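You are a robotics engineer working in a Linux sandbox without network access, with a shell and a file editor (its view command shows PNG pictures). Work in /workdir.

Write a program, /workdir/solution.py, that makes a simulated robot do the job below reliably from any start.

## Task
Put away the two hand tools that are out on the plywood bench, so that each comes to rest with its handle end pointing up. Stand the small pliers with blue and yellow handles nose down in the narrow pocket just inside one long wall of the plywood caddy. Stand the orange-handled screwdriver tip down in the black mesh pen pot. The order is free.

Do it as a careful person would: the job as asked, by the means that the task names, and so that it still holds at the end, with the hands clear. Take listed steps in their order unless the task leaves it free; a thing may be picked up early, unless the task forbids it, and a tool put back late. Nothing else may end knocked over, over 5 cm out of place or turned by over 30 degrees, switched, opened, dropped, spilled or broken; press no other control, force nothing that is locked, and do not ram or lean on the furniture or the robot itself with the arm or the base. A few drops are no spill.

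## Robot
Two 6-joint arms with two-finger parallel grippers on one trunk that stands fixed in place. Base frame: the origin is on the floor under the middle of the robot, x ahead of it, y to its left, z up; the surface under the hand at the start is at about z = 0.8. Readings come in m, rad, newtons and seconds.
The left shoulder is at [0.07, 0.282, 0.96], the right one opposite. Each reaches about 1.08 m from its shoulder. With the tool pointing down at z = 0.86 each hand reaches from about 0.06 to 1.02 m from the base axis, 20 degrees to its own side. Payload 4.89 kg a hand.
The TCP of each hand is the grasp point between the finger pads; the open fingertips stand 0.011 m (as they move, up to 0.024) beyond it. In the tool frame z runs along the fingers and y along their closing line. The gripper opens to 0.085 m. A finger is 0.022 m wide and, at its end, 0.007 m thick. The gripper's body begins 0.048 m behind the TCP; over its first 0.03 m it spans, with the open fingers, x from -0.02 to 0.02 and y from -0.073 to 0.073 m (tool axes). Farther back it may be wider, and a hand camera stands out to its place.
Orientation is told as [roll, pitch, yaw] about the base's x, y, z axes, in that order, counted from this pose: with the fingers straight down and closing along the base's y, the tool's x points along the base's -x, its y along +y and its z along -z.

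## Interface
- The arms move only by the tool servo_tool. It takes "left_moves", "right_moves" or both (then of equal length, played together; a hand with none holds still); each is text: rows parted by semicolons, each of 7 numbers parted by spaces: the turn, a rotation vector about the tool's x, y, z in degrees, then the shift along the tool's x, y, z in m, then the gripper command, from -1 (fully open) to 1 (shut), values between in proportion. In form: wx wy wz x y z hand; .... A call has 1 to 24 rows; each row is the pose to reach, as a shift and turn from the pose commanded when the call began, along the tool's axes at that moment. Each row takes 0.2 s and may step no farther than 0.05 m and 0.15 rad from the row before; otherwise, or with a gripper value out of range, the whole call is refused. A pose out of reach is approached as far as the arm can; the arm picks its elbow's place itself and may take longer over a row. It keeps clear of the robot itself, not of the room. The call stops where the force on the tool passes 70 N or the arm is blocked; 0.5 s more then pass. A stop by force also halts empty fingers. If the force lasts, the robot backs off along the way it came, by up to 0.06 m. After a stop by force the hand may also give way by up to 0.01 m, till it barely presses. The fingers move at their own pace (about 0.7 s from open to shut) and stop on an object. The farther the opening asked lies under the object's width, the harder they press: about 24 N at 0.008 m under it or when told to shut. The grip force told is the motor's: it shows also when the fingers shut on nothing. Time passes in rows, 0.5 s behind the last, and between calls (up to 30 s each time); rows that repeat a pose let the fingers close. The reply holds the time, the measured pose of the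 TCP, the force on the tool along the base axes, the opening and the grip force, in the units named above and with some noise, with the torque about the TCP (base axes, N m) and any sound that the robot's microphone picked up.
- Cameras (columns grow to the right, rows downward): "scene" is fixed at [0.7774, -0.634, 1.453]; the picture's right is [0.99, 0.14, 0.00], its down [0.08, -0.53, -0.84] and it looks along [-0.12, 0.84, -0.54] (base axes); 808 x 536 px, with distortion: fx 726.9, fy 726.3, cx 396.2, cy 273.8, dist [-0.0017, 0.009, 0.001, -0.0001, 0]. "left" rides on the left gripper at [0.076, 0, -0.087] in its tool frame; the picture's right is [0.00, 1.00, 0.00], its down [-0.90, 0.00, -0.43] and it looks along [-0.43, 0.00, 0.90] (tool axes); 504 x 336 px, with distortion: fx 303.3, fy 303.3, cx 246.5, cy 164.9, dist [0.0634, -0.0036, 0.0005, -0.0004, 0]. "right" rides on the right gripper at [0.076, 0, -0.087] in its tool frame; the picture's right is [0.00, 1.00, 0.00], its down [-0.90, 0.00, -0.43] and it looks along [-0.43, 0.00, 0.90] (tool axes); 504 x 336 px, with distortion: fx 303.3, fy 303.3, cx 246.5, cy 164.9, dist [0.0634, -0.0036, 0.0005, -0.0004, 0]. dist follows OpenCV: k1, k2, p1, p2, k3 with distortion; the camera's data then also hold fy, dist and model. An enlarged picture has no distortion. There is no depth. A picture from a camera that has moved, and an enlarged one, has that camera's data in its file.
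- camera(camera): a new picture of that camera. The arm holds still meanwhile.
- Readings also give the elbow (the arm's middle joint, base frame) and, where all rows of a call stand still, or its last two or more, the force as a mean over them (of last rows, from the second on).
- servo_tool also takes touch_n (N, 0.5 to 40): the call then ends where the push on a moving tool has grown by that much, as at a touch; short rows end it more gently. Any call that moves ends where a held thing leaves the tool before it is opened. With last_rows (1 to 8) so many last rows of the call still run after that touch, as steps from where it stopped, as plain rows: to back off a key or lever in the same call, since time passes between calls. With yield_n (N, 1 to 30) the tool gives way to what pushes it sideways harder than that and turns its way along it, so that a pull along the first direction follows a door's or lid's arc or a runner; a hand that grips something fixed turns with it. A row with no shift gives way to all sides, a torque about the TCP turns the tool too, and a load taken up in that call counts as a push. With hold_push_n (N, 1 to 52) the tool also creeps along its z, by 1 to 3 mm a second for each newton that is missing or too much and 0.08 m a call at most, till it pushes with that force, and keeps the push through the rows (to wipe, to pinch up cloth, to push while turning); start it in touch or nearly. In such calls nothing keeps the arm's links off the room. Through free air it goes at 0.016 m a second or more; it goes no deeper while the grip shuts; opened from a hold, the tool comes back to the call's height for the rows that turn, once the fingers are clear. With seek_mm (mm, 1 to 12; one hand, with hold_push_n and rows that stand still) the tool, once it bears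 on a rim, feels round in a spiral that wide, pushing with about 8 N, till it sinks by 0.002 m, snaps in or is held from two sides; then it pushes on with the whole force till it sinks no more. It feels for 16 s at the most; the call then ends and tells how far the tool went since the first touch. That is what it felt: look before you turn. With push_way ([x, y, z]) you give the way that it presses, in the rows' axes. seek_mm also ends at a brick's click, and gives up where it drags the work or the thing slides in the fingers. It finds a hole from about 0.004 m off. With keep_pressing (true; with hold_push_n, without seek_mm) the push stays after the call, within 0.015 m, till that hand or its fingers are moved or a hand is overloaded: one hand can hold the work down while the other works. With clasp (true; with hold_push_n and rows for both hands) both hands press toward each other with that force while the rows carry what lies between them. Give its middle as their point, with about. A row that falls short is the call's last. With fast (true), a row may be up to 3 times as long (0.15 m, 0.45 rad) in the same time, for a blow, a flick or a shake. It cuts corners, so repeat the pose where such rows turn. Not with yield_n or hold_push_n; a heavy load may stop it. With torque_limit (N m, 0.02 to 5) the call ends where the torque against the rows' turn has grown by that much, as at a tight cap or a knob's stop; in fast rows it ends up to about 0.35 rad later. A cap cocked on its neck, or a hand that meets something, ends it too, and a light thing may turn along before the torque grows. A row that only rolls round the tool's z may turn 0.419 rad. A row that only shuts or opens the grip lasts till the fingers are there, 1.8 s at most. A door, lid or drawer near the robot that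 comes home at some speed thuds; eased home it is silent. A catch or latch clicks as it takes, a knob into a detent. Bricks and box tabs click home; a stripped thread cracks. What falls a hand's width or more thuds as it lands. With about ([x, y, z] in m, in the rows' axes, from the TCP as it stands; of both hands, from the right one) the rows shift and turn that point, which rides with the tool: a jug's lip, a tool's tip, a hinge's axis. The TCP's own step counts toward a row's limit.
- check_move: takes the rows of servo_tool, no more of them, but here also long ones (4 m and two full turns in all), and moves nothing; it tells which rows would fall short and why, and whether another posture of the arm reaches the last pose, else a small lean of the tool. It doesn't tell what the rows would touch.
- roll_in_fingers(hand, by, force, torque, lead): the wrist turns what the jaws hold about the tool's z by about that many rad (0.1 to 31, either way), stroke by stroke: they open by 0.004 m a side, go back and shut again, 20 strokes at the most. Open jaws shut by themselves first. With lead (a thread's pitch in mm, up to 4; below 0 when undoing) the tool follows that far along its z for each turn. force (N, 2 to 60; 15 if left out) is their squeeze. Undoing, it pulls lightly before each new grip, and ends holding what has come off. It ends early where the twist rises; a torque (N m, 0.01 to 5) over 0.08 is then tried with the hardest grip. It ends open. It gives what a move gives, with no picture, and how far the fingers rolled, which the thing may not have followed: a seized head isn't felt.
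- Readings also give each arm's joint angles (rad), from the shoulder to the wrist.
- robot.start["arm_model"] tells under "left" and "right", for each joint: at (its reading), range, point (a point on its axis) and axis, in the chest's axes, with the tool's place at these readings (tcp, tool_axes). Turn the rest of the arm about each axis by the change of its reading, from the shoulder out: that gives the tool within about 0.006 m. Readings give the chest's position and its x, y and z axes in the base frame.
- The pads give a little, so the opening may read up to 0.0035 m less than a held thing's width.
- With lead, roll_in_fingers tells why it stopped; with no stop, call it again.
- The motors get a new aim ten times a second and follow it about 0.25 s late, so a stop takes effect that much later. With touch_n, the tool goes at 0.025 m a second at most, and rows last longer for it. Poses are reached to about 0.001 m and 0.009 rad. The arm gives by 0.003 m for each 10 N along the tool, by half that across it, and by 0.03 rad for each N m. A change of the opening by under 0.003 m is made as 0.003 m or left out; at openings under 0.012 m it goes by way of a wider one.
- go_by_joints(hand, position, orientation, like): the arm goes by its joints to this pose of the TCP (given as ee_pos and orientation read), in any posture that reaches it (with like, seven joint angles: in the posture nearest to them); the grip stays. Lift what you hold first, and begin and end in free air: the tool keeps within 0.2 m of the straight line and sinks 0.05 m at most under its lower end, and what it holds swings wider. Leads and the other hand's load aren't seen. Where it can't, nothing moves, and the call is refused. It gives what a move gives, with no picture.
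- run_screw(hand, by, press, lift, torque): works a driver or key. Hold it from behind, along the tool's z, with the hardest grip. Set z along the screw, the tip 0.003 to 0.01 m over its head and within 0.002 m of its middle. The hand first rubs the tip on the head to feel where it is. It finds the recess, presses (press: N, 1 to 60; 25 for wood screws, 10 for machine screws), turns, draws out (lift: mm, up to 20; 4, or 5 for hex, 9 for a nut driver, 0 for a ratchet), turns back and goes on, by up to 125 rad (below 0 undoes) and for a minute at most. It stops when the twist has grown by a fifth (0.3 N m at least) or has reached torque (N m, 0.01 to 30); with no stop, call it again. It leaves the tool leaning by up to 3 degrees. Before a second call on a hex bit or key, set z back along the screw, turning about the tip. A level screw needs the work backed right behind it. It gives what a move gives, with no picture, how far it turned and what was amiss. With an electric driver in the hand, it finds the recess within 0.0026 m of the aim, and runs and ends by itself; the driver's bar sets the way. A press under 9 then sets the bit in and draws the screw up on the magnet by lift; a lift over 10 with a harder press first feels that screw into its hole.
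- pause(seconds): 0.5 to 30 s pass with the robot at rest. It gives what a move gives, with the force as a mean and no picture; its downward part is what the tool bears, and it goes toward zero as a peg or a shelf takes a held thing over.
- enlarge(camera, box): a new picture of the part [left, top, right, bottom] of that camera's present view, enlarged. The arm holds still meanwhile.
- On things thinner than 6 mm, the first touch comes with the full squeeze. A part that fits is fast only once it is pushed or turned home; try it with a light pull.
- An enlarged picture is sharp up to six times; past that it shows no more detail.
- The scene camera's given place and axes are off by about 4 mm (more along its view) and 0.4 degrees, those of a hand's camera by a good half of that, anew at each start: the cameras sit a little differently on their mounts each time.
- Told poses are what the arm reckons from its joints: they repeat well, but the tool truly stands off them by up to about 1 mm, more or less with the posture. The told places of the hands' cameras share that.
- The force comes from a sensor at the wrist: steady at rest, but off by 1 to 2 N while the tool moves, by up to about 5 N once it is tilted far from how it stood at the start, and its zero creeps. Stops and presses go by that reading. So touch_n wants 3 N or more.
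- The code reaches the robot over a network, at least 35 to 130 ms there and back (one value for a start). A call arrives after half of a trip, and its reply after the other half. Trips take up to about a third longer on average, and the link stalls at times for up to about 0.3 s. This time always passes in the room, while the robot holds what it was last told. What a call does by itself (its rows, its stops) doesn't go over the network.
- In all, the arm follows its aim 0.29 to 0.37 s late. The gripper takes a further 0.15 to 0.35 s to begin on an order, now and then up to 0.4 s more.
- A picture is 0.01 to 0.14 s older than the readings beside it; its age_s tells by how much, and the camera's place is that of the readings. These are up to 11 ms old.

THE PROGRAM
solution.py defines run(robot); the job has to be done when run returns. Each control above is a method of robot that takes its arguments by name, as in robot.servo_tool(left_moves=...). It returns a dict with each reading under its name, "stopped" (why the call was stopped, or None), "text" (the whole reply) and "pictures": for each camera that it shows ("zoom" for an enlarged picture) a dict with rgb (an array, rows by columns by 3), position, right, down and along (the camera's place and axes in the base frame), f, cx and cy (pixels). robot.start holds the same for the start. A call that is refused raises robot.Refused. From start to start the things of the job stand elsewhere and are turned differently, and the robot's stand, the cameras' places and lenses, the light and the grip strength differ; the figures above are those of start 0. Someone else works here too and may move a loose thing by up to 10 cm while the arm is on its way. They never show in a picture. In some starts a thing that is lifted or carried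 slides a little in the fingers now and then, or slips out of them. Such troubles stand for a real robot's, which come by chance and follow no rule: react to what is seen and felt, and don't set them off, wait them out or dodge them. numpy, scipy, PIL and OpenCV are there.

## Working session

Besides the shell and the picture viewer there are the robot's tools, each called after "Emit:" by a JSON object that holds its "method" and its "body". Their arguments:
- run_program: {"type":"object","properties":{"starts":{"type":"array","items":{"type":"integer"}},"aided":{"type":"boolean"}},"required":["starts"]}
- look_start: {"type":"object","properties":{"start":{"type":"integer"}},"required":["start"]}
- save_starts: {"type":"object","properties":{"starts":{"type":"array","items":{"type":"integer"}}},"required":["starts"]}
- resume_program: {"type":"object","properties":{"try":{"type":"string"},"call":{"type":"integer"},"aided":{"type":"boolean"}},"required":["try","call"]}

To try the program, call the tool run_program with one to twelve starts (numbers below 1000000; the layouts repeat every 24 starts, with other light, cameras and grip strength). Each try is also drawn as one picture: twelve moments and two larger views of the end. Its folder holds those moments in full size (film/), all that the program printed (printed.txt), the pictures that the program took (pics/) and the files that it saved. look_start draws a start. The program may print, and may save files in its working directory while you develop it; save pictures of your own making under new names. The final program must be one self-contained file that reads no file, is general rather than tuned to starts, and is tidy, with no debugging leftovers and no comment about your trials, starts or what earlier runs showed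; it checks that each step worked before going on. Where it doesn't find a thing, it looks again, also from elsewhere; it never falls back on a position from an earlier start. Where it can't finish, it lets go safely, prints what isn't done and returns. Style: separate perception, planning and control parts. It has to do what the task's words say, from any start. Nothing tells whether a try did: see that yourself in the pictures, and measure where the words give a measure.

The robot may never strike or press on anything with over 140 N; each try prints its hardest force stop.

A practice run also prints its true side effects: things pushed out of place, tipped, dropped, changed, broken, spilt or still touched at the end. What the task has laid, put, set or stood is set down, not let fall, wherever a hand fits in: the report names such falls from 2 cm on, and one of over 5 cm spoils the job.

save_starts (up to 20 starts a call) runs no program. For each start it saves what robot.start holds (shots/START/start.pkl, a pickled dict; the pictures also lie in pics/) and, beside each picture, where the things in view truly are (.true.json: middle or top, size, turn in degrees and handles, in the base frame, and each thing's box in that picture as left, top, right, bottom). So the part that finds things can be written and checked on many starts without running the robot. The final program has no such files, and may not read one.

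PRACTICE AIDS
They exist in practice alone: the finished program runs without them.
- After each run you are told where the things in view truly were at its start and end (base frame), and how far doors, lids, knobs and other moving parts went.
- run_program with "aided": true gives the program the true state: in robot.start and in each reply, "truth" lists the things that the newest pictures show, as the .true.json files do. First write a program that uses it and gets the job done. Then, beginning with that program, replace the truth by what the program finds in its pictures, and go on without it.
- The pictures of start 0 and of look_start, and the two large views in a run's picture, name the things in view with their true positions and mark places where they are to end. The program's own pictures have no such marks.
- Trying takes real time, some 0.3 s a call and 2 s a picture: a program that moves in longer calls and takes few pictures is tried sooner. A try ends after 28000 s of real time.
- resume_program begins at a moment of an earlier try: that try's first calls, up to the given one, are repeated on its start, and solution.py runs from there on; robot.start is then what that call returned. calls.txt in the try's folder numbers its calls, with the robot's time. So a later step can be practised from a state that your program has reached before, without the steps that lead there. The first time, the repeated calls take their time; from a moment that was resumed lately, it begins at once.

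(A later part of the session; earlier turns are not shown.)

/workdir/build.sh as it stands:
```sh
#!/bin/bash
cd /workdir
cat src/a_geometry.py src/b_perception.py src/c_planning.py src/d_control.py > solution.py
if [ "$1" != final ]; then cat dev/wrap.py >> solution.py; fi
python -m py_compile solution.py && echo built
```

```bash
cd /workdir && cat dev/wrap.py dev/check.py dev/lg.sh dev/lg2.sh dev/sub.py; ls runs | tail -30; dev/lg2.sh 020_start77
```

```text
# ---- dev wrapper ----
import pickle as _pk, time as _tm, traceback as _tb
np.set_printoptions(precision=4, suppress=True, linewidth=160)
_LOG = []
_REC = []
def _log(*a):
    _LOG.append(" ".join(str(x) for x in a))
def _short(p):
    return f"{np.round(p[:3,3],4)} z{np.round(p[:3,2],3)} y{np.round(p[:3,1],3)}"
class _Spy:
    def __init__(self, robot):
        self._r = robot; self.start = robot.start; self.Refused = robot.Refused
        _REC.append(("start", {}, robot.start))
    def __getattr__(self, name):
        f = getattr(self._r, name)
        def call(**k):
            try:
                r = f(**k)
            except self.Refused as e:
                _log("   REFUSED", name, e); raise
            _REC.append((name, k, r))
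            if name == "servo_tool":
                h = "left" if "left_moves" in k else "right"
                _log(f"   [{len(_REC)-1}] t={r['t']:.1f} {h} rows={k[h+'_moves'].count(';')+1} pos={np.round(r[h+'_ee_pos'],4)} open={r[h+'_opening']} F={r[h+'_contact_force']} stop={r['stopped']}", 'SOUND' if 'sound' in r['text'].lower() else '')
            else:
                _log(f"   [{len(_REC)-1}] {name} {k}")
            return r
        return call
def _wrap_fit(name):
    f = globals()[name]
    def g(*a, **k):
        t = _tm.process_time(); r = f(*a, **k)
        what = getattr(a[0], "name", "")
        _log(f"  {name} {what}:", "None" if r is None else f"sup={r.support:.2f} ext={r.extent:.2f} {_short(r.pose)}", f"({_tm.process_time()-t:.1f}s)")
        return r
    globals()[name] = g
for _n in ("find_on_bench", "find_tool", "find_again", "find_in_hand", "find_pocket"):
    _wrap_fit(_n)
def _wrap_method(name):
    f = getattr(Job, name)
    def g(self, *a, **k):
        _log(f"{name}", [getattr(x, "name", x) for x in a if isinstance(x, (str, Thing))], *[x.grip.tool.name for x in a if isinstance(x, Pick)])
        t = _tm.process_time()
        try:
            r = f(self, *a, **k)
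        except Setback as e:
            _log(f" SETBACK in {name}: {e}"); raise
        if name == "choose_pick" and r is None: _log(f"  no pick ({_tm.process_time()-t:.1f}s)")
        if name == "carry": _log(f"  carried to {r} ({_tm.process_time()-t:.1f}s)")
        if isinstance(r, Pick):
            _log(f"  pick {r.hand} cost={r.cost:.2f} pen={r.grip.penalty:.2f} open={r.grip.opening:.3f} w={r.grip.width:.3f} grip={_short(inverse(r.grip.held))} ({_tm.process_time()-t:.1f}s)")
        return r
    setattr(Job, name, g)
for _n in ("survey", "choose_pick", "take", "carry", "insert", "release", "lower", "recover", "lift"):
    if hasattr(Job, _n): _wrap_method(_n)
_plan_route = plan_route
def plan_route(space, a, b, carried):
    t = _tm.process_time(); path, ok = _plan_route(space, a, b, carried)
    if not ok or len(carried) > 65:
        _log(f"  route clear={ok} gap={space.gaps(space.arm.postures(path), carried).min():.3f} q0={space.arm.postures(path[:1])[0].round(2)} q1={space.arm.postures(path[-1:])[0].round(2)} ({_tm.process_time()-t:.1f}s)")
    return path, ok
_run = run
def run(robot):
    try:
        _run(_Spy(robot))
    except Exception:
        _log(_tb.format_exc()); print(_tb.format_exc())
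    finally:
        if not globals().get("_REPLAY"):
            open("log.txt", "w").write("\n".join(_LOG) + "\n")
            _pk.dump(_REC, open("rec.pkl", "wb"))
import pickle,sys,glob,re,numpy as np,os
for d in sorted(sum((glob.glob(f'/workdir/runs/{a}*') for a in sys.argv[1:]),[])):
    R=pickle.load(open(d+'/rec.pkl','rb'));T={};lean=[];pots=[]
    for n,k,r in R:
        t=r.get('truth')
        if t:
            new={x['name']:x for x in (t['things'] if isinstance(t,dict) else t)};T.update(new)
            if 'pen pot' in new: pots.append(new['pen pot']['centre'][:2])
        lean+=re.findall(r'leant on something, up to (\d+)',r.get('text',''))
    s=T['cross screwdriver'];c=np.array(s['centre']);a=np.array(s['handles'][0])-c;a/=np.linalg.norm(a);tip=c-0.102*a;p=np.array(T['pen pot']['centre'])
    pl=T['small pliers'];o=np.array(pl['centre'])-T['front pocket of the caddy']['top']
    rt=np.linalg.norm((tip-p)[:2]);L=np.degrees(np.arccos(a[2]))
    ok=rt<0.036 and L<25 and tip[2]<0.812 and abs(o[0])<0.006 and abs(o[1])<0.016 and o[2]<0.06 and abs(pl['tilt'])<15
    log=open(d+'/log.txt').read();sb=[m[:22] for m in re.findall(r'SETBACK in (?:take|insert|survey|lower|release): (.*)',log) if 'left the tool' not in m]
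    print(os.path.basename(d)[-11:],'OK ' if ok and not lean else 'BAD',f"sd tip {rt*1000:.0f} lean {L:.0f} | pl {np.round(o*1000).astype(int)} tilt {pl['tilt']} | pot {np.linalg.norm(np.subtract(pots[-1],pots[0]))*1000:.0f} | leant {lean} slips {log.count('stop=stopped in row') and len(re.findall('stop=.*left the tool',log))}",sb,'TRACEBACK' if 'Traceback' in log else '')
#!/bin/bash
# log without the survey moves and camera lines
awk '/^survey/{s=1;print;next} /^[a-z]/{s=0} {if(!(s && /^   \[/) && !/camera \{/ && !/find_on_bench (pliers|screw)/ && !/^(lift|carry|choose_pick|insert) /)print}' /workdir/runs/$1/log.txt | sed -e 's/stopped in row/row/; s/ (left hand)//; s/ (right hand)//; s/the force on the tool changed by as much as was asked.*/TOUCH/; s/; the commanded.*//; s/stop=None//; s/  */ /g; s/ (0\.[0-9]s)//' | cut -c1-${2:-170}
#!/bin/bash
# still shorter: also without the looks at the other things
/workdir/dev/lg.sh $1 ${2:-170} | grep -v -E 'find_again (caddy|pen pot)|find_on_bench caddy|pause|rows=1 pos=\[ ?0\.43'
def sub(f,a,b,n=1):
    s=open(f).read(); assert s.count(a)>=1,(f,a); open(f,'w').write(s.replace(a,b) if n==0 else s.replace(a,b,n))
A='/workdir/src/a_geometry.py';B='/workdir/src/b_perception.py';C='/workdir/src/c_planning.py';D='/workdir/src/d_control.py'
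015_start56
015_start57
015_start58
016_start52
017_start57
018_start59
018_start60
018_start61
018_start62
018_start63
018_start64
018_start65
018_start66
018_start67
018_start68
018_start69
018_start70
019_start70
020_start71
020_start72
020_start73
020_start74
020_start75
020_start76
020_start77
020_start78
020_start79
020_start80
020_start81
020_start82
survey []
 find_tool screwdriver: sup=0.69 ext=2.42 [0.7398 0.0521 0.8155] z[ 0.815 -0.58 0. ] y[ 0.58 0.815 -0. ] (1.8s)
 find_tool pliers: sup=0.69 ext=1.60 [ 0.6724 -0.1781 0.8 ] z[-0. -0. 1.] y[-0.541 0.841 -0. ] (2.4s)
 find_on_bench pen pot: sup=0.59 ext=2.75 [ 0.9109 -0.1475 0.8 ] z[-0. 0. 1.] y[-0.17 0.985 -0. ]
 pick left cost=3.24 pen=0.16 open=0.073 w=0.048 grip=[-0.009 -0. 0.1027] z[ 0.719 -0. -0.695] y[ 0. -1. 0.] (1.1s)
take [] pliers
 [13] t=34.3 left rows=24 pos=[ 0.6742 -0.1099 0.9993] open=0.0732 F=[-2.3, 1.2, 1.0] 
 [14] t=36.3 left rows=6 pos=[ 0.6314 -0.2042 0.941 ] open=0.0732 F=[-3.1, 1.4, 0.9] 
 find_again screwdriver: sup=0.70 ext=0.73 [0.7418 0.0567 0.8155] z[ 0.802 -0.597 0. ] y[ 0.597 0.802 -0. ]
 find_again pliers: sup=0.85 ext=0.26 [ 0.6751 -0.1776 0.8 ] z[-0. -0. 1.] y[-0.543 0.84 -0. ]
 [18] t=38.4 left rows=3 pos=[ 0.6346 -0.2037 0.94 ] open=0.0732 F=[-3.4, 1.1, 0.9] 
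 [19] t=42.4 left rows=16 pos=[ 0.6671 -0.1824 0.9034] open=0.0732 F=[-3.4, 1.0, 1.0] 
 find_again screwdriver: sup=0.70 ext=0.73 [0.742 0.0564 0.8155] z[ 0.8 -0.6 0. ] y[ 0.6 0.8 -0. ]
 find_again pliers: sup=0.86 ext=0.24 [ 0.6753 -0.1779 0.8 ] z[-0. -0. 1.] y[-0.552 0.834 0. ]
 [23] t=45.8 left rows=1 pos=[ 0.667 -0.1825 0.9031] open=0.0476 F=[-3.1, 1.1, 1.1] 
 [24] t=47.8 left rows=6 pos=[ 0.6672 -0.1824 0.9334] open=0.0476 F=[-3.0, 1.1, -0.4] 
 find_in_hand pliers: sup=0.84 ext=0.22 [ 0.676 -0.177 0.8306] z[-0.017 -0.004 1. ] y[-0.543 0.84 -0.006]
 route clear=True gap=0.013 q0=[ 0.83 0.97 0.9 2.05 2.36 -1.82] q1=[ 0.35 1.29 0.27 2.33 1.75 -2.84]
 [26] t=52.3 left rows=17 pos=[ 1.0057 -0.0194 0.9804] open=0.0476 F=[-4.0, 0.7, 1.0] 
 carried to 0
 find_in_hand pliers: sup=0.82 ext=0.23 [ 1.0118 -0.028 0.8782] z[0.009 0.086 0.996] y[ 0.045 0.995 -0.086]
 find_pocket : sup=0.81 ext=1.16 [ 1.0183 -0.0324 0.7996] z[0. 0. 1.] y[-0.004 1. -0. ]
 [28] t=53.8 left rows=5 pos=[ 1.0082 -0.0247 0.9806] open=0.0476 F=[-3.7, 1.5, 0.7] 
 find_in_hand pliers: sup=0.83 ext=0.22 [ 1.0157 -0.0331 0.8782] z[-0.003 0.09 0.996] y[ 0.018 0.996 -0.09 ]
 find_pocket : sup=0.75 ext=1.36 [ 1.0184 -0.0323 0.7995] z[-0. 0. 1.] y[-0.004 1. -0. ]
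 [30] t=55.2 left rows=4 pos=[ 1.0081 -0.0247 0.9808] open=0.0476 F=[-3.7, 1.2, 0.8] 
 find_in_hand pliers: sup=0.82 ext=0.22 [ 1.0157 -0.033 0.8783] z[-0.004 0.09 0.996] y[ 0.01 0.996 -0.09 ]
 find_pocket : sup=0.74 ext=1.34 [ 1.0184 -0.0323 0.7995] z[-0. 0. 1.] y[-0.004 1. -0. ]
 SETBACK in carry: no clear way to carry the pliers
 SETBACK in insert: no clear way to carry the pliers
recover ['left']
 [33] t=58.6 left rows=6 pos=[ 1.0059 -0.0225 1.0027] open=0.0476 F=[-3.4, 1.3, 0.2] 
 SETBACK in lift: the left hand's move ended early: it fell short of its goal
 route clear=True gap=0.029 q0=[ 0.36 1.37 0.06 2.2 1.79 -2.8 ] q1=[ 0.24 0.54 2.21 3.48 1.34 -0.18]
 [35] t=65.9 left rows=24 pos=[0.6577 0.0828 0.8608] open=0.0476 F=[-2.7, 1.3, 0.9] 
 [36] t=67.5 left rows=4 pos=[0.6008 0.0941 0.8546] open=0.0476 F=[-2.4, 1.0, 0.9] 
 carried to 9
lower ['left']
 [38] t=72.2 left rows=16 pos=[0.601 0.094 0.824] open=0.0476 F=[-3.3, 1.2, 2.3] stop=row 13: TOUCH
release ['left']
 [41] t=76.8 left rows=1 pos=[0.6006 0.0939 0.8241] open=0.0564 F=[-2.8, 1.0, 1.7] 
 [42] t=79.0 left rows=7 pos=[0.5773 0.1098 0.8655] open=0.0564 F=[-2.4, 1.2, 1.0] 
 [43] t=81.4 left rows=8 pos=[0.5618 0.1196 0.9118] open=0.0564 F=[-2.7, 1.1, 1.0] 
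recover ['right']
survey []
 find_tool screwdriver: sup=0.69 ext=2.40 [0.7405 0.0529 0.8155] z[ 0.81 -0.587 0. ] y[0.587 0.81 0. ] (1.7s)
 find_tool pliers: sup=0.72 ext=1.85 [0.6923 0.0453 0.8045] z[-0.894 0.448 0.017] y[-0.449 -0.894 -0. ] (1.2s)
 find_on_bench pen pot: sup=0.58 ext=2.74 [ 0.911 -0.1475 0.8 ] z[-0. 0. 1.] y[-0.176 0.984 -0. ]
 pick left cost=2.97 pen=0.25 open=0.073 w=0.048 grip=[-0.0194 -0. 0.0895] z[ 0.891 -0. -0.454] y[ 0. -1. 0.]
take [] pliers
 [57] t=114.5 left rows=19 pos=[0.6006 0.0899 0.8808] open=0.0732 F=[-1.6, 1.0, 1.1] 
 find_again screwdriver: sup=0.64 ext=1.37 [0.74 0.0552 0.8155] z[ 0.804 -0.594 0. ] y[0.594 0.804 0. ]
 find_again pliers: sup=0.96 ext=0.38 [0.6874 0.0456 0.8045] z[-0.884 0.467 0.017] y[-0.468 -0.884 -0. ]
 [61] t=116.6 left rows=3 pos=[0.5974 0.093 0.8792] open=0.0732 F=[-1.6, 0.7, 1.1] 
 [62] t=120.6 left rows=16 pos=[0.6089 0.087 0.8252] open=0.0732 F=[-2.0, 1.0, 1.5] 
 find_again screwdriver: sup=0.66 ext=1.17 [0.7404 0.0557 0.8155] z[ 0.802 -0.597 0. ] y[0.597 0.802 0. ]
 find_again pliers: None
 find_again pliers: None
 SETBACK in take: the pliers is not where it was seen before
recover ['left']
 [67] t=125.4 left rows=8 pos=[0.599 0.0925 0.8739] open=0.0732 F=[-1.7, 0.7, 0.1] 
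recover ['right']
survey []
 find_tool screwdriver: sup=0.69 ext=2.41 [0.7404 0.0526 0.8155] z[ 0.811 -0.585 0. ] y[0.585 0.811 0. ] (1.6s)
 find_tool pliers: sup=0.79 ext=1.50 [0.5817 0.1784 0.8045] z[-0.406 -0.914 0.017] y[ 0.914 -0.406 0. ] (1.1s)
 find_on_bench pen pot: sup=0.59 ext=2.74 [ 0.9107 -0.1476 0.8 ] z[-0. 0. 1.] y[-0.201 0.98 -0. ]
 pick right cost=3.81 pen=0.75 open=0.073 w=0.048 grip=[-0.019 -0. 0.0916] z[ 0.799 -0. -0.602] y[ 0. -1. 0.]
take [] pliers
 [81] t=159.1 right rows=23 pos=[0.5365 0.0783 0.8757] open=0.0732 F=[0.3, -2.7, 2.6] 
 find_again screwdriver: sup=0.73 ext=0.89 [0.7378 0.0615 0.8155] z[ 0.8 -0.6 0. ] y[0.6 0.8 0. ]
 find_again pliers: sup=0.94 ext=0.33 [0.5837 0.1775 0.8045] z[-0.416 -0.909 0.017] y[ 0.909 -0.416 0. ]
 [85] t=161.1 right rows=3 pos=[0.538 0.0787 0.878 ] open=0.0732 F=[-0.4, -2.4, 1.9] 
 [86] t=165.1 right rows=16 pos=[0.5459 0.0944 0.8248] open=0.0732 F=[-0.6, -2.0, 2.9] 
 find_again screwdriver: sup=0.73 ext=0.89 [0.7378 0.0616 0.8155] z[ 0.799 -0.601 0. ] y[0.601 0.799 0. ]
 find_again pliers: sup=0.66 ext=0.28 [0.5826 0.1759 0.8045] z[-0.413 -0.91 0.017] y[ 0.911 -0.413 0. ]
 [90] t=168.0 right rows=1 pos=[0.5459 0.0943 0.825 ] open=0.048 F=[-0.7, -2.2, 3.0] 
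 [91] t=169.6 right rows=6 pos=[0.5459 0.0944 0.8548] open=0.0369 F=[-0.3, -2.2, 2.3] stop=row 6: the held thing left the tool
 SETBACK in lift: the right hand's move ended early: row 6: the held thing left the tool
 SETBACK in take: the right hand's move ended early: row 6: the held thing left the tool
recover ['left']
recover ['right']
 [94] t=175.2 right rows=8 pos=[0.5386 0.0804 0.9022] open=0.0 F=[0.0, -2.0, 1.8] 
survey []
 find_tool screwdriver: sup=0.68 ext=2.42 [0.7407 0.0529 0.8155] z[ 0.809 -0.588 0. ] y[ 0.588 0.809 -0. ] (1.5s)
 find_tool pliers: sup=0.79 ext=1.56 [0.5921 0.1691 0.8045] z[-0.494 -0.869 0.017] y[ 0.87 -0.494 0. ] (1.2s)
 find_on_bench pen pot: sup=0.57 ext=2.75 [ 0.9109 -0.1477 0.8 ] z[-0. 0. 1.] y[-0.228 0.974 -0. ]
 pick left cost=3.85 pen=0.25 open=0.073 w=0.048 grip=[-0.0194 -0. 0.0895] z[ 0.891 -0. -0.454] y[ 0. -1. 0.]
take [] pliers
 [107] t=207.7 left rows=20 pos=[0.5418 0.08 0.8796] open=0.0732 F=[-1.6, 0.7, 0.1] 
 find_again screwdriver: sup=0.72 ext=1.03 [0.7426 0.0578 0.8155] z[ 0.8 -0.601 0. ] y[0.601 0.8 0. ]
 find_again pliers: sup=0.96 ext=0.37 [0.5899 0.1673 0.8045] z[-0.497 -0.868 0.017] y[ 0.868 -0.497 0. ]
 [111] t=209.7 left rows=3 pos=[0.5401 0.0796 0.8789] open=0.0732 F=[-1.1, 0.3, 0.2] 
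 [112] t=213.7 left rows=16 pos=[0.5448 0.09 0.8251] open=0.0732 F=[-1.7, -0.1, 0.2] 
 find_again screwdriver: sup=0.71 ext=1.04 [0.7425 0.0574 0.8155] z[ 0.802 -0.597 0. ] y[0.597 0.802 0. ]
 find_again pliers: sup=0.79 ext=0.32 [0.5894 0.167 0.8045] z[-0.496 -0.868 0.017] y[ 0.868 -0.497 0. ]
 [116] t=216.7 left rows=1 pos=[0.5449 0.09 0.8253] open=0.048 F=[-1.9, 0.0, 0.3] 
 [117] t=218.7 left rows=6 pos=[0.5446 0.09 0.8556] open=0.048 F=[-1.3, -0.1, -1.5] 
 find_in_hand pliers: sup=0.85 ext=0.30 [0.5922 0.1712 0.832 ] z[-0.511 -0.859 0.006] y[ 0.859 -0.511 -0.008]
 route clear=True gap=0.013 q0=[0.55 0.48 1.82 2.29 2.03 1.6 ] q1=[ 0.38 1.22 0.64 2.95 1.87 -2.88]
 [119] t=224.5 left rows=24 pos=[ 0.8849 -0.0196 0.9831] open=0.048 F=[-4.3, 1.2, 0.4] 
 [120] t=228.3 left rows=15 pos=[ 0.9912 -0.0185 0.9741] open=0.048 F=[-5.7, 1.4, 0.9] 
 carried to 0
 find_in_hand pliers: sup=0.83 ext=0.29 [ 1.0155 -0.0277 0.8816] z[-0.032 0.104 0.994] y[-0.012 0.994 -0.105]
 find_pocket : sup=0.73 ext=0.94 [ 1.0181 -0.032 0.8009] z[-0. 0. 1.] y[-0.004 1. -0. ]
 [122] t=230.2 left rows=5 pos=[ 0.997 -0.0271 0.974 ] open=0.048 F=[-5.6, 1.8, 0.6] 
 find_in_hand pliers: sup=0.84 ext=0.30 [ 1.0187 -0.0355 0.8808] z[-0.003 0.089 0.996] y[ 0. 0.996 -0.089]
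 find_pocket : sup=0.74 ext=1.03 [ 1.0183 -0.0328 0.8005] z[-0. 0. 1.] y[-0.004 1. -0. ]
 [124] t=234.0 left rows=14 pos=[ 0.9967 -0.0282 0.9157] open=0.048 F=[-5.5, 1.1, 1.1] 
 find_in_hand pliers: sup=0.85 ext=0.29 [ 1.0189 -0.0364 0.8228] z[-0.01 0.087 0.996] y[ 0.005 0.996 -0.087]
 find_pocket : sup=0.73 ext=0.95 [ 1.0182 -0.0324 0.8005] z[-0.001 -0. 1. ] y[-0.005 1. 0. ]
 [126] t=238.3 left rows=20 pos=[ 0.9969 -0.0274 0.8969] open=0.048 F=[-4.6, 1.3, 2.6] stop=row 18: TOUCH
release ['left']
 [128] t=241.2 left rows=1 pos=[ 0.9968 -0.0274 0.8969] open=0.0568 F=[-5.3, 1.5, 2.0] 
 [129] t=243.6 left rows=8 pos=[ 0.9596 -0.025 0.9294] open=0.0568 F=[-5.1, 1.6, 1.3] 
survey []
 find_tool screwdriver: sup=0.69 ext=2.40 [0.7401 0.0525 0.8155] z[ 0.811 -0.584 0. ] y[ 0.584 0.811 -0. ] (1.6s)
 find_tool pliers: sup=0.71 ext=0.86 [ 1.0164 -0.0241 0.8 ] z[0. 0. 1.] y[-0.03 1. -0. ] (1.9s)
 find_on_bench pen pot: sup=0.58 ext=2.75 [ 0.911 -0.1477 0.8 ] z[-0. 0. 1.] y[-0.223 0.975 -0. ]
 pick right cost=3.60 pen=1.27 open=0.058 w=0.033 grip=[-0.0115 -0. 0.141 ] z[ 0.996 -0. -0.087] y[ 0. -1. 0.] (1.1s)
take [] screwdriver
 [143] t=280.9 right rows=24 pos=[ 0.855 -0.0862 0.9525] open=0.058 F=[0.9, -0.6, 0.9] 
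 [144] t=282.7 right rows=5 pos=[ 0.8566 -0.0308 0.882 ] open=0.058 F=[0.9, -0.3, 0.8] 
 find_again pliers: sup=0.48 ext=0.82 [ 1.0129 -0.021 0.8 ] z[0. 0. 1.] y[ 0.044 0.999 -0. ]
 find_again screwdriver: sup=0.89 ext=0.54 [0.7436 0.0512 0.8155] z[ 0.815 -0.579 0. ] y[0.579 0.815 0. ]
 [148] t=284.8 right rows=3 pos=[ 0.8599 -0.0316 0.8822] open=0.058 F=[0.5, -0.2, 0.8] 
 [149] t=288.8 right rows=16 pos=[ 0.8589 -0.0312 0.8267] open=0.058 F=[0.8, -0.2, 0.6] 
 find_again pliers: sup=0.46 ext=0.81 [ 1.0131 -0.021 0.8 ] z[0. 0. 1.] y[ 0.022 1. -0. ]
 find_again screwdriver: sup=0.85 ext=0.43 [0.7438 0.051 0.8155] z[ 0.815 -0.579 0. ] y[0.579 0.815 0. ]
 [153] t=291.7 right rows=1 pos=[ 0.8588 -0.0316 0.827 ] open=0.0324 F=[1.4, -0.4, 2.9] 
 [154] t=293.7 right rows=6 pos=[ 0.8591 -0.0312 0.8563] open=0.0324 F=[0.8, 0.0, -1.2] 
 find_in_hand screwdriver: sup=0.87 ext=0.42 [0.7425 0.0508 0.8391] z[ 0.825 -0.564 0.015] y[0.564 0.825 0.027]
 route clear=True gap=0.024 q0=[ 0.28 1.21 0.38 1.53 1.5 -2.24] q1=[ 0.31 0.96 1.02 3.14 2.28 -2.85]
 [156] t=295.8 right rows=15 pos=[ 0.9484 -0.0613 0.9433] open=0.0 F=[-2.4, 0.3, 2.0] stop=row 6: the held thing left the tool
 SETBACK in carry: the right hand's move ended early: row 6: the held thing left the tool
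 SETBACK in insert: the right hand's move ended early: row 6: the held thing left the tool
recover ['left']
recover ['right']
survey []
 find_tool screwdriver: sup=0.69 ext=2.25 [0.7951 0.0395 0.8155] z[ 0.975 -0.221 0. ] y[0.221 0.975 0. ] (1.6s)
 find_tool pliers: sup=0.70 ext=0.86 [ 1.0167 -0.024 0.8 ] z[0. 0. 1.] y[ 0.023 -1. 0. ] (1.6s)
 find_on_bench pen pot: sup=0.59 ext=2.75 [ 0.911 -0.1478 0.8 ] z[-0. 0. 1.] y[-0.127 0.992 -0. ]
 no pick
 pick left cost=4.26 pen=3.43 open=0.058 w=0.033 grip=[-0.0127 0. 0.1366] z[0.966 0. 0.259] y[ 0. 1. -0.] (5.0s)
take [] screwdriver
 [172] t=340.3 left rows=24 pos=[0.8848 0.0554 0.9858] open=0.058 F=[-1.2, 0.4, 0.7] 
 [173] t=342.3 left rows=6 pos=[0.9217 0.0113 0.8826] open=0.058 F=[-1.8, 0.9, 0.5] 
 find_again pliers: None
 find_again screwdriver: sup=0.93 ext=0.36 [0.7934 0.0379 0.8155] z[ 0.977 -0.215 0. ] y[ 0.215 0.977 -0. ]
 [177] t=344.8 left rows=3 pos=[0.9199 0.0094 0.8837] open=0.058 F=[-1.9, 0.8, 0.4] 
 [178] t=348.8 left rows=16 pos=[0.926 0.0094 0.8276] open=0.058 F=[-1.6, 0.2, 1.0] 
 find_again pliers: sup=0.51 ext=0.78 [ 1.0166 -0.022 0.8 ] z[0. 0. 1.] y[-0.041 -0.999 0. ]
 find_again screwdriver: sup=0.77 ext=0.34 [0.7922 0.0399 0.8155] z[ 0.974 -0.228 0. ] y[ 0.228 0.974 -0. ]
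 [182] t=351.5 left rows=1 pos=[0.9268 0.009 0.8276] open=0.0324 F=[-2.7, 0.2, 1.2] 
 [183] t=352.9 left rows=6 pos=[0.9263 0.009 0.8575] open=0.0 F=[-1.9, 0.4, 0.0] stop=row 6: the held thing left the tool
 SETBACK in lift: the left hand's move ended early: row 6: the held thing left the tool
 SETBACK in take: the left hand's move ended early: row 6: the held thing left the tool
recover ['left']
 [185] t=356.9 left rows=8 pos=[0.9204 0.0105 0.9069] open=0.0 F=[-1.3, 0.2, 0.4] 
recover ['right']
survey []
 find_tool screwdriver: sup=0.68 ext=2.31 [0.7954 0.0399 0.8155] z[ 0.979 -0.205 0. ] y[ 0.205 0.979 -0. ] (1.6s)
 find_tool pliers: sup=0.65 ext=0.86 [ 1.0164 -0.0239 0.8 ] z[0. 0. 1.] y[ 0.015 -1. 0. ] (1.8s)
 find_on_bench pen pot: sup=0.59 ext=2.77 [ 0.9113 -0.1478 0.8 ] z[-0. 0. 1.] y[-0.166 0.986 -0. ]
 find_tool screwdriver: sup=0.70 ext=2.25 [0.7958 0.0404 0.8155] z[ 0.978 -0.209 0. ] y[0.209 0.978 0. ] (2.0s)
 find_tool pliers: sup=0.65 ext=0.89 [ 1.0165 -0.0239 0.8 ] z[0. 0. 1.] y[ 0.014 -1. 0. ] (2.2s)
 find_on_bench pen pot: sup=0.59 ext=2.76 [ 0.9112 -0.1478 0.8 ] z[-0. 0. 1.] y[-0.178 0.984 -0. ] (1.0s)
 no pick
 pick left cost=5.28 pen=3.13 open=0.058 w=0.033 grip=[-0.0127 0. 0.1516] z[0.966 0. 0.259] y[ 0. 1. -0.] (5.0s)
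take [] screwdriver
 [204] t=411.2 left rows=24 pos=[0.8795 0.0527 1.0112] open=0.0584 F=[-1.9, 0.5, 0.5] 
 [205] t=413.4 left rows=7 pos=[0.9363 0.0108 0.8827] open=0.0584 F=[-2.4, 0.4, 0.7] 
 find_again pliers: None
 find_again screwdriver: sup=0.92 ext=0.33 [0.7951 0.0393 0.8155] z[ 0.978 -0.208 0. ] y[ 0.208 0.978 -0. ]
 [209] t=415.9 left rows=3 pos=[0.9372 0.0091 0.883 ] open=0.0584 F=[-2.3, 0.1, 0.5] 
 [210] t=419.9 left rows=16 pos=[0.943 0.0085 0.8278] open=0.0584 F=[-2.1, 0.1, 0.8] 
 find_again pliers: sup=0.57 ext=0.62 [ 1.0178 -0.0212 0.8 ] z[0. 0. 1.] y[ 0.032 -0.999 0. ]
 find_again screwdriver: sup=0.79 ext=0.31 [0.7933 0.037 0.8155] z[ 0.982 -0.191 0. ] y[ 0.191 0.982 -0. ]
 [214] t=421.9 left rows=1 pos=[0.943 0.0084 0.8279] open=0.0335 F=[-1.7, -0.1, 0.7] 
 [215] t=423.9 left rows=6 pos=[0.9432 0.008 0.8582] open=0.0335 F=[-2.0, 0.5, -0.6] 
 route clear=True gap=0.000 q0=[0.31 1.36 0.16 1.79 1.6 0.09] q1=[ 0.42 0.66 1.42 2.05 1.31 -1.7 ]
 [216] t=428.3 left rows=18 pos=[ 0.6152 -0.0433 0.8698] open=0.032 F=[0.3, -0.7, -1.2] 
 carried to 11
lower ['left']
 [217] t=432.2 left rows=24 pos=[ 0.6152 -0.0424 0.8297] open=0.032 F=[-0.5, -0.5, 0.7] stop=row 16: TOUCH
release ['left']
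 [219] t=435.4 left rows=1 pos=[ 0.6152 -0.0425 0.8297] open=0.0492 F=[-0.6, -0.6, 0.2] 
 [220] t=437.8 left rows=8 pos=[ 0.6219 -0.0315 0.8784] open=0.0492 F=[-0.5, -0.6, -0.5] 
survey []
 find_tool screwdriver: sup=0.81 ext=2.45 [0.6838 0.0872 0.8155] z[-0.501 -0.866 0. ] y[ 0.866 -0.501 -0. ] (1.5s)
 find_tool pliers: sup=0.70 ext=0.84 [ 1.0175 -0.0243 0.8 ] z[0. 0. 1.] y[-0.002 -1. 0. ] (1.6s)
 find_on_bench pen pot: sup=0.58 ext=2.79 [ 0.9108 -0.1476 0.8 ] z[-0. 0. 1.] y[-0.109 0.994 -0. ]
 pick right cost=1.38 pen=0.30 open=0.058 w=0.033 grip=[-0.0131 -0. 0.1611] z[ 0.906 -0. -0.423] y[ 0. -1. 0.] (2.6s)
take [] screwdriver
 [233] t=472.2 right rows=19 pos=[ 0.597 -0.0642 0.8815] open=0.0584 F=[0.2, -1.9, 2.8] 
 find_again pliers: sup=0.48 ext=0.81 [ 1.0139 -0.022 0.8 ] z[0. 0. 1.] y[-0.031 -1. 0. ]
 find_again screwdriver: sup=0.85 ext=0.47 [0.69 0.083 0.8155] z[-0.518 -0.855 0. ] y[ 0.855 -0.518 0. ]
 [237] t=474.2 right rows=3 pos=[ 0.6005 -0.0647 0.8827] open=0.0584 F=[-0.2, -1.2, 2.1] 
 [238] t=478.2 right rows=16 pos=[ 0.6064 -0.0555 0.8281] open=0.0584 F=[0.3, -2.0, 3.3] 
 find_again pliers: sup=0.50 ext=0.81 [ 1.0138 -0.0218 0.8 ] z[0. 0. 1.] y[-0.048 -0.999 0. ]
 find_again screwdriver: sup=0.62 ext=0.41 [0.6868 0.0845 0.8155] z[-0.504 -0.864 -0. ] y[ 0.864 -0.504 0. ]
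 [242] t=481.0 right rows=1 pos=[ 0.6064 -0.0555 0.8284] open=0.0332 F=[-0.1, -1.5, 3.3] 
 [243] t=483.0 right rows=6 pos=[ 0.6066 -0.0553 0.8579] open=0.0332 F=[0.2, -1.6, 1.5] 
 find_in_hand screwdriver: sup=0.82 ext=0.40 [0.6882 0.0863 0.8373] z[-0.492 -0.87 0.031] y[ 0.87 -0.49 0.049]
 route clear=True gap=0.026 q0=[ 0.27 0.48 1.94 2.74 1.28 -0.71] q1=[ 0.25 0.81 1. 2.64 1.96 -2.79]
 [245] t=488.2 right rows=21 pos=[ 0.9429 -0.1506 1.0823] open=0.0332 F=[-5.9, 1.2, 2.9] 
 carried to 14
 find_in_hand screwdriver: sup=0.60 ext=1.15 [ 0.924 -0.1412 0.9176] z[ 0.202 -0.066 0.977] y[0.156 0.987 0.035]
 [249] t=493.0 right rows=14 pos=[ 0.9457 -0.1513 1.0306] open=0.0332 F=[-5.4, 1.0, 3.2] 
 find_in_hand screwdriver: sup=0.62 ext=1.08 [ 0.9281 -0.1484 0.8669] z[ 0.196 -0.032 0.98 ] y[0.157 0.988 0. ]
 [253] t=499.8 right rows=24 pos=[ 0.9441 -0.1488 1.003 ] open=0.0332 F=[-5.4, 1.1, 3.2] 
 [254] t=505.4 right rows=24 pos=[ 0.9457 -0.1479 0.9689] open=0.0332 F=[-5.2, 1.5, 3.0] 
 [255] t=507.3 right rows=12 pos=[ 0.9443 -0.1485 0.9651] open=0.0332 F=[-5.5, 1.7, 4.8] stop=row 6: TOUCH
release ['right']
 [257] t=510.3 right rows=1 pos=[ 0.9443 -0.1486 0.9651] open=0.0492 F=[-5.8, 1.5, 3.9] 
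 [258] t=512.6 right rows=8 pos=[ 0.908 -0.1339 0.9967] open=0.0492 F=[-5.3, 1.4, 2.9] 
survey []
 find_tool screwdriver: sup=0.78 ext=2.07 [ 0.8757 -0.1485 0.8256] z[ 0.695 -0.048 0.717] y[ 0.334 0.905 -0.263] (1.6s)
 find_tool pliers: sup=0.68 ext=0.86 [ 1.0168 -0.024 0.8 ] z[0. 0. 1.] y[ 0.008 -1. 0. ] (2.0s)
 find_on_bench pen pot: sup=0.60 ext=2.22 [ 0.9107 -0.1477 0.8 ] z[-0. 0. 1.] y[ 0.012 1. -0. ]
 find_tool screwdriver: sup=0.77 ext=2.06 [ 0.8762 -0.1489 0.8248] z[ 0.691 -0.046 0.722] y[ 0.34 0.901 -0.268] (2.0s)
 find_tool pliers: sup=0.67 ext=0.85 [ 1.017 -0.0242 0.8 ] z[0. 0. 1.] y[ 0.009 -1. 0. ] (2.1s)
 find_on_bench pen pot: sup=0.60 ext=2.22 [ 0.9107 -0.1476 0.8 ] z[-0. 0. 1.] y[ 0.022 1. -0. ]
 pick right cost=1.32 pen=0.30 open=0.058 w=0.033 grip=[-0.0101 -0. 0.1597] z[ 0.906 -0. -0.423] y[ 0. -1. 0.] (6.3s)
take [] screwdriver
 [275] t=563.1 right rows=24 pos=[ 0.9392 -0.1884 1.0391] open=0.0584 F=[-1.9, -0.4, 2.2] 
 [276] t=564.7 right rows=4 pos=[ 0.9592 -0.1546 0.9976] open=0.0584 F=[-1.7, -0.1, 2.5] 
 find_again pliers: sup=0.57 ext=1.09 [ 1.0169 -0.0231 0.8 ] z[0. 0. 1.] y[ 0.021 -1. 0. ]
 find_again screwdriver: sup=0.75 ext=0.46 [ 0.8729 -0.1489 0.8277] z[ 0.721 -0.047 0.692] y[ 0.12 0.991 -0.058]
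 [280] t=566.9 right rows=3 pos=[ 0.9636 -0.1501 0.998 ] open=0.0584 F=[-1.8, 0.3, 1.9] 
 [281] t=570.9 right rows=16 pos=[ 0.9813 -0.1549 0.9457] open=0.0584 F=[-1.7, 0.4, 2.7] 
 find_again pliers: sup=0.52 ext=0.94 [ 1.0159 -0.0219 0.8 ] z[0. 0. 1.] y[ 0.001 -1. 0. ]
 find_again screwdriver: sup=0.77 ext=0.41 [ 0.8753 -0.1491 0.8275] z[ 0.707 -0.046 0.706] y[ 0.108 0.993 -0.043]
 [285] t=573.2 right rows=1 pos=[ 0.9813 -0.1549 0.9459] open=0.0328 F=[-1.8, 0.0, 2.7] 
 [286] t=574.5 right rows=6 pos=[ 0.9876 -0.156 0.9613] open=0.0328 F=[-1.7, 0.2, 0.8] 
 SETBACK in lift: the right hand's move ended early: it fell short of its goal
 SETBACK in take: the right hand's move ended early: it fell short of its goal
recover ['left']
recover ['right']
 [289] t=578.7 right rows=6 pos=[ 0.9875 -0.1558 0.9654] open=0.0328 F=[-1.5, 0.0, 1.0] 
 SETBACK in lift: the right hand's move ended early: it fell short of its goal
 route clear=True gap=0.003 q0=[ 0.17 1.31 0.02 1.64 1.72 -2.88] q1=[ 0.21 0.7 1.5 2.51 1.23 -0.78]
 [291] t=585.7 right rows=22 pos=[ 0.7519 -0.0502 0.8667] open=0.0328 F=[-0.3, -1.7, 1.6] 
 carried to 10
lower ['right']
 [293] t=591.2 right rows=24 pos=[ 0.7524 -0.0503 0.8262] open=0.0328 F=[-0.3, -1.6, 3.8] stop=row 16: TOUCH
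release ['right']
 [296] t=595.9 right rows=1 pos=[ 0.7524 -0.0504 0.8262] open=0.0488 F=[0.1, -1.9, 3.2] 
 [297] t=598.1 right rows=7 pos=[ 0.7419 -0.069 0.8711] open=0.0488 F=[0.0, -1.3, 2.3] 
 [298] t=600.5 right rows=8 pos=[ 0.7371 -0.0789 0.9196] open=0.0488 F=[-0.6, -1.2, 2.3] 
survey []
 find_tool screwdriver: sup=0.80 ext=2.41 [0.8226 0.0923 0.8155] z[-0.448 -0.894 0. ] y[ 0.894 -0.448 -0. ] (1.2s)
 find_tool pliers: sup=0.73 ext=0.87 [ 1.0166 -0.024 0.8 ] z[0. 0. 1.] y[ 0.02 -1. -0. ] (1.2s)
 find_on_bench pen pot: sup=0.59 ext=2.76 [ 0.9103 -0.1479 0.8 ] z[-0. 0. 1.] y[-0.093 0.996 -0. ]
 pick right cost=1.37 pen=0.30 open=0.058 w=0.033 grip=[-0.0131 -0. 0.1611] z[ 0.906 -0. -0.423] y[ 0. -1. 0.] (2.6s)
take [] screwdriver
 [311] t=634.0 right rows=22 pos=[ 0.7451 -0.0629 0.8825] open=0.058 F=[0.0, -1.4, 2.6] 
 find_again pliers: sup=0.47 ext=0.81 [ 1.0137 -0.021 0.8 ] z[0. 0. 1.] y[-0.014 -1. 0. ]
 find_again screwdriver: sup=0.85 ext=0.47 [0.8313 0.0872 0.8155] z[-0.474 -0.881 0. ] y[ 0.881 -0.474 -0. ]
 [315] t=636.0 right rows=3 pos=[ 0.7498 -0.0657 0.8828] open=0.058 F=[-0.4, -1.2, 2.6] 
 [316] t=640.0 right rows=16 pos=[ 0.7548 -0.054 0.8286] open=0.058 F=[-0.1, -0.9, 2.6] 
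 find_again pliers: sup=0.48 ext=0.81 [ 1.0136 -0.0209 0.8 ] z[0. 0. 1.] y[-0.022 -1. 0. ]
 find_again screwdriver: sup=0.71 ext=0.42 [0.8328 0.086 0.8155] z[-0.483 -0.876 -0. ] y[ 0.876 -0.483 -0. ]
 [320] t=642.7 right rows=1 pos=[ 0.7549 -0.0542 0.8286] open=0.0335 F=[-0.1, -1.2, 2.6] 
 [321] t=644.7 right rows=6 pos=[ 0.7545 -0.0543 0.8585] open=0.0335 F=[-0.4, -1.6, 1.2] 
 find_in_hand screwdriver: sup=0.81 ext=0.42 [0.8296 0.0903 0.8389] z[-0.451 -0.892 0.022] y[ 0.89 -0.452 -0.054]
 route clear=True gap=0.026 q0=[ 0.21 0.71 1.49 2.5 1.24 -0.81] q1=[ 0.26 0.82 0.99 2.61 2.04 -2.69]
 [323] t=650.0 right rows=20 pos=[ 0.9374 -0.1571 1.0828] open=0.032 F=[-6.1, 1.8, 2.4] 
 carried to 13
 find_in_hand screwdriver: sup=0.59 ext=1.14 [ 0.9245 -0.1473 0.92 ] z[ 0.158 -0.082 0.984] y[ 0.572 0.82 -0.023]
 [327] t=655.4 right rows=17 pos=[ 0.9423 -0.1625 1.0277] open=0.032 F=[-5.6, 1.1, 3.2] 
 find_in_hand screwdriver: sup=0.63 ext=1.15 [ 0.9241 -0.15 0.8654] z[ 0.191 -0.077 0.979] y[ 0.402 0.916 -0.007]
 [331] t=662.3 right rows=24 pos=[ 0.9448 -0.1663 0.9995] open=0.032 F=[-5.3, 0.8, 2.9] 
 [332] t=667.9 right rows=24 pos=[ 0.9448 -0.1665 0.967 ] open=0.032 F=[-5.8, 0.9, 3.7] 
 [333] t=669.6 right rows=11 pos=[ 0.9446 -0.1671 0.9636] open=0.032 F=[-5.3, 0.4, 4.4] stop=row 5: TOUCH
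release ['right']
 [335] t=672.5 right rows=1 pos=[ 0.9448 -0.1664 0.9637] open=0.0492 F=[-5.5, 0.8, 4.0] 
 [336] t=674.9 right rows=8 pos=[ 0.9065 -0.1612 0.9953] open=0.0492 F=[-4.9, 0.8, 3.6] 
survey []
 find_tool screwdriver: sup=0.56 ext=2.02 [ 0.9286 -0.1598 0.8017] z[ 0.165 -0.03 0.986] y[-0.266 -0.964 0.015] (1.8s)
 find_tool pliers: sup=0.72 ext=0.87 [ 1.0166 -0.024 0.8 ] z[0. 0. 1.] y[-0.028 1. -0. ] (1.3s)
 find_on_bench pen pot: sup=0.60 ext=2.34 [ 0.9123 -0.1489 0.8 ] z[-0. 0. 1.] y[-0.153 0.988 -0. ]
 find_tool screwdriver: sup=0.56 ext=2.01 [ 0.9288 -0.1599 0.8017] z[ 0.164 -0.029 0.986] y[-0.262 -0.965 0.015] (2.4s)
 find_tool pliers: sup=0.74 ext=0.86 [ 1.0162 -0.0246 0.8 ] z[0. 0. 1.] y[ 0.041 -0.999 0. ] (1.7s)
 find_on_bench pen pot: sup=0.59 ext=2.33 [ 0.9122 -0.1485 0.8 ] z[-0. 0. 1.] y[-0.189 0.982 -0. ] (1.0s)
```

```bash
cd /workdir && cp -r src src_v4 && ./build.sh final && wc solution.py && awk 'length>120{print NR": "length}' solution.py | wc -l && awk 'length>120{print NR": "$0}' solution.py; python -m pyflakes solution.py 2>&1 | head; python - <<'E'
import ast,re,collections
s=open('/workdir/solution.py').read();t=ast.parse(s)
names=collections.Counter(re.findall(r'[A-Za-z_][A-Za-z_0-9]*',s))
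defs=set()
for n in ast.walk(t):
    if isinstance(n,(ast.FunctionDef,ast.ClassDef)): defs.add(n.name)
    if isinstance(n,ast.Name) and isinstance(n.ctx,ast.Store): defs.add(n.id)
    if isinstance(n,ast.Attribute) and isinstance(n.ctx,ast.Store): defs.add(n.attr)
    if isinstance(n,ast.arg): defs.add(n.arg)
    if isinstance(n,ast.alias): defs.add(n.asname or n.name)
print([d for d in defs if names[d]<2])
E
```

```text
built
 1423  8501 71392 solution.py
37
203: PLIERS = Tool("pliers", spheres_of(PLIERS_PARTS), CADDY, 0.113, 0.0478, 0.0048, 0.002, 0.008, lying_pose(0.0045, 1 * DEG),
205: SCREWDRIVER = Tool("screwdriver", spheres_of(SCREWDRIVER_PARTS), POT, 0.204, 0.033, 0.0125, 0.007, 0.016, lying_pose(0.0155, 0),
251:             u, v = cv2.initUndistortRectifyMap(given, np.array(picture["dist"]), None, wanted, self.shape[::-1], cv2.CV_32FC1)
261:         radii = self.f * spheres[:, 3] * np.linalg.norm(spheres[:, :3] - self.place, axis=1) / np.maximum(depth, 0.01) ** 2
342:     burnt = [lattice([back - ply, back], CADDY_Y, top), lattice(POCKET_HALF[0] + np.array([0, ply]), CADDY_DIVIDERS_Y[1:], top)]
345:     pieces = [("caddy", lattice(CADDY_X, CADDY_Y, [0, CADDY_HEIGHT])), ("lit", lattice([front, front + ply], CADDY_Y, top))]
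354: APPEARANCES = {PLIERS: pliers_appearance(), SCREWDRIVER: screwdriver_appearance(), POT: pot_appearance(), CADDY: caddy_appearance()}
387:     grid = lattice(np.arange(*SEARCH_X, 0.008), np.arange(*SEARCH_Y, 0.008), BENCH_Z + np.arange(0.008, tool.length + 0.01, 0.008))
397:             nudges = make_pose(rotation_of(random.normal(0, spread * 0.15, (40, 3))), random.normal(0, spread * 0.003, (40, 3)))
398:             poses = (best[:, None] @ shift(anchors.mean(axis=0)) @ nudges @ shift(-anchors.mean(axis=0))).reshape(-1, 4, 4)
431:         row, column = np.nonzero(mask > np.maximum(cv2.erode(mask, np.uint8([[0, 1, 0], [1, 1, 1], [0, 1, 0]])), hidden))
434:             inward = np.c_[smooth[row, column + 1] - smooth[row, column - 1], smooth[row + 1, column] - smooth[row - 1, column]]
446:     near = np.maximum(fall - 0.5 * fall[np.arange(len(peak)), peak, None], 0) * (np.abs(stops - stops[peak, None]) < 2.5 * step)
477:                 slope[:, :3] = np.cross(transform(inverse(pivot), view.place + rays * depth[:, None]) - change[3:6], pull)
485:         slope, error, (trust, length), noise = np.vstack(slopes), np.concatenate(errors), np.vstack(weights).T, np.concatenate(noises)
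488:             weight = trust * length * (15 * len(views) / length.sum()) / noise ** 2 / (1 + ((error - slope @ step) / (noise + span / 4)) ** 2) ** 2
489:             step = np.linalg.solve((slope.T * weight) @ slope + stiffness, slope.T @ (weight * error) - stiffness @ change)
587:     return best_fit(refine(CADDY, shift(nudge) @ caddy, [view], shift(middle_of(CADDY, caddy)), spread) for nudge in nudges)
617:         shown = np.array([view.sample(cv2.dilate(cv2.medianBlur(view.evidence["other"], 3), np.ones((3, 3))), points, np.nan)
772:         free = np.minimum(np.minimum.reduce([-into_wall - self.WALL_FITTINGS, along_wall - self.BENCH_END, shelf, stand]) - radii, self.FAR)
790:         own = np.linalg.norm(centres[:, outer, None] - centres[:, None, inner], axis=-1) - radii[outer, None] - radii[inner]
814:     coarse, fine = (np.maximum(1 - np.abs(np.linspace(0, knots - 1, count)[:, None] - np.arange(knots)), 0) for count in (43, 127))
840:         guess = np.clip(arm.postures(shift(rise * np.sqrt(np.sin(np.pi * share)) * Z) @ line).ravel(), low + 1e-3, high - 1e-3)
899:     return Grip(tool, held_at(height * Z, slanted(slant, camera_side), bite, tool.width), tool.width, tool.width + play, penalty)
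918:     for (*point, width), slant, roll, side in itertools.product(tool.thin_parts, range(30, 131, 20), range(-30, 31, 15), (1, -1)):
927:             penalty = 5 + abs(slant - 90) / 40 + abs(roll) / 30 + 300 * max(0.005 - overlap, 0) + 10 * (tool.length - point[2])
948:     return min(space.path_clearance(poses, hand_spheres(grip.opening)), space.clearance(poses[2], hand_spheres(grip.width)) + 0.002)
956:     heights: tuple      # above them: where the tool hangs clear, where it is looked at last, and where the search for the floor ends
995:     return 3 * np.maximum(0.35 - slack[:, 2], 0) + 3 * np.maximum(0.25 - slack.min(axis=1), 0) + np.maximum(0.8 - slack[:, 4], 0)
1064:         pick.route, is_clear = plan_route(space, starts[pick.hand], pick_poses(pick.pose, pick.grip)[0], hand_spheres(pick.grip.opening))
1231:         spaces, starts = {hand: self.space(hand, tool) for hand in HANDS}, {hand: self.body.pose(hand) for hand in HANDS}
1235:         """Update where the tool and the things round it are. Returns the tool's pose, by this hand's camera if it can."""
1275:         poses = shift(np.arange(0.03, 0.16, 0.01)[:, None] * unit(Z + is_upright(pose) * pose[:3, 2])) @ self.body.pose(hand)
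1326:             if error > 0.03 or self.space(hand).path_clearance(np.array([body.pose(hand), goal]), hand_spheres(grip.width)) < -0.002:
1332:             touched = body.follow(hand, shift(np.outer([height, heights[stage]], Z)) @ goal, 0.0015 if stage == 2 else 0.005, touch_n=3.5)
1358:         self.body.follow(hand, [plan_stretch(self.space(hand), pose, [(BENCH_Z - pose[2, 3]) * Z], -0.012)], 0.003, touch_n=3.5)
1409:                 tools = [tool for tool in TOOLS if not (tool in self.set_in and self.is_home(tool)) and len(self.tried[tool]) < self.ATTEMPTS]
python3.13: No module named pyflakes
['run']
```

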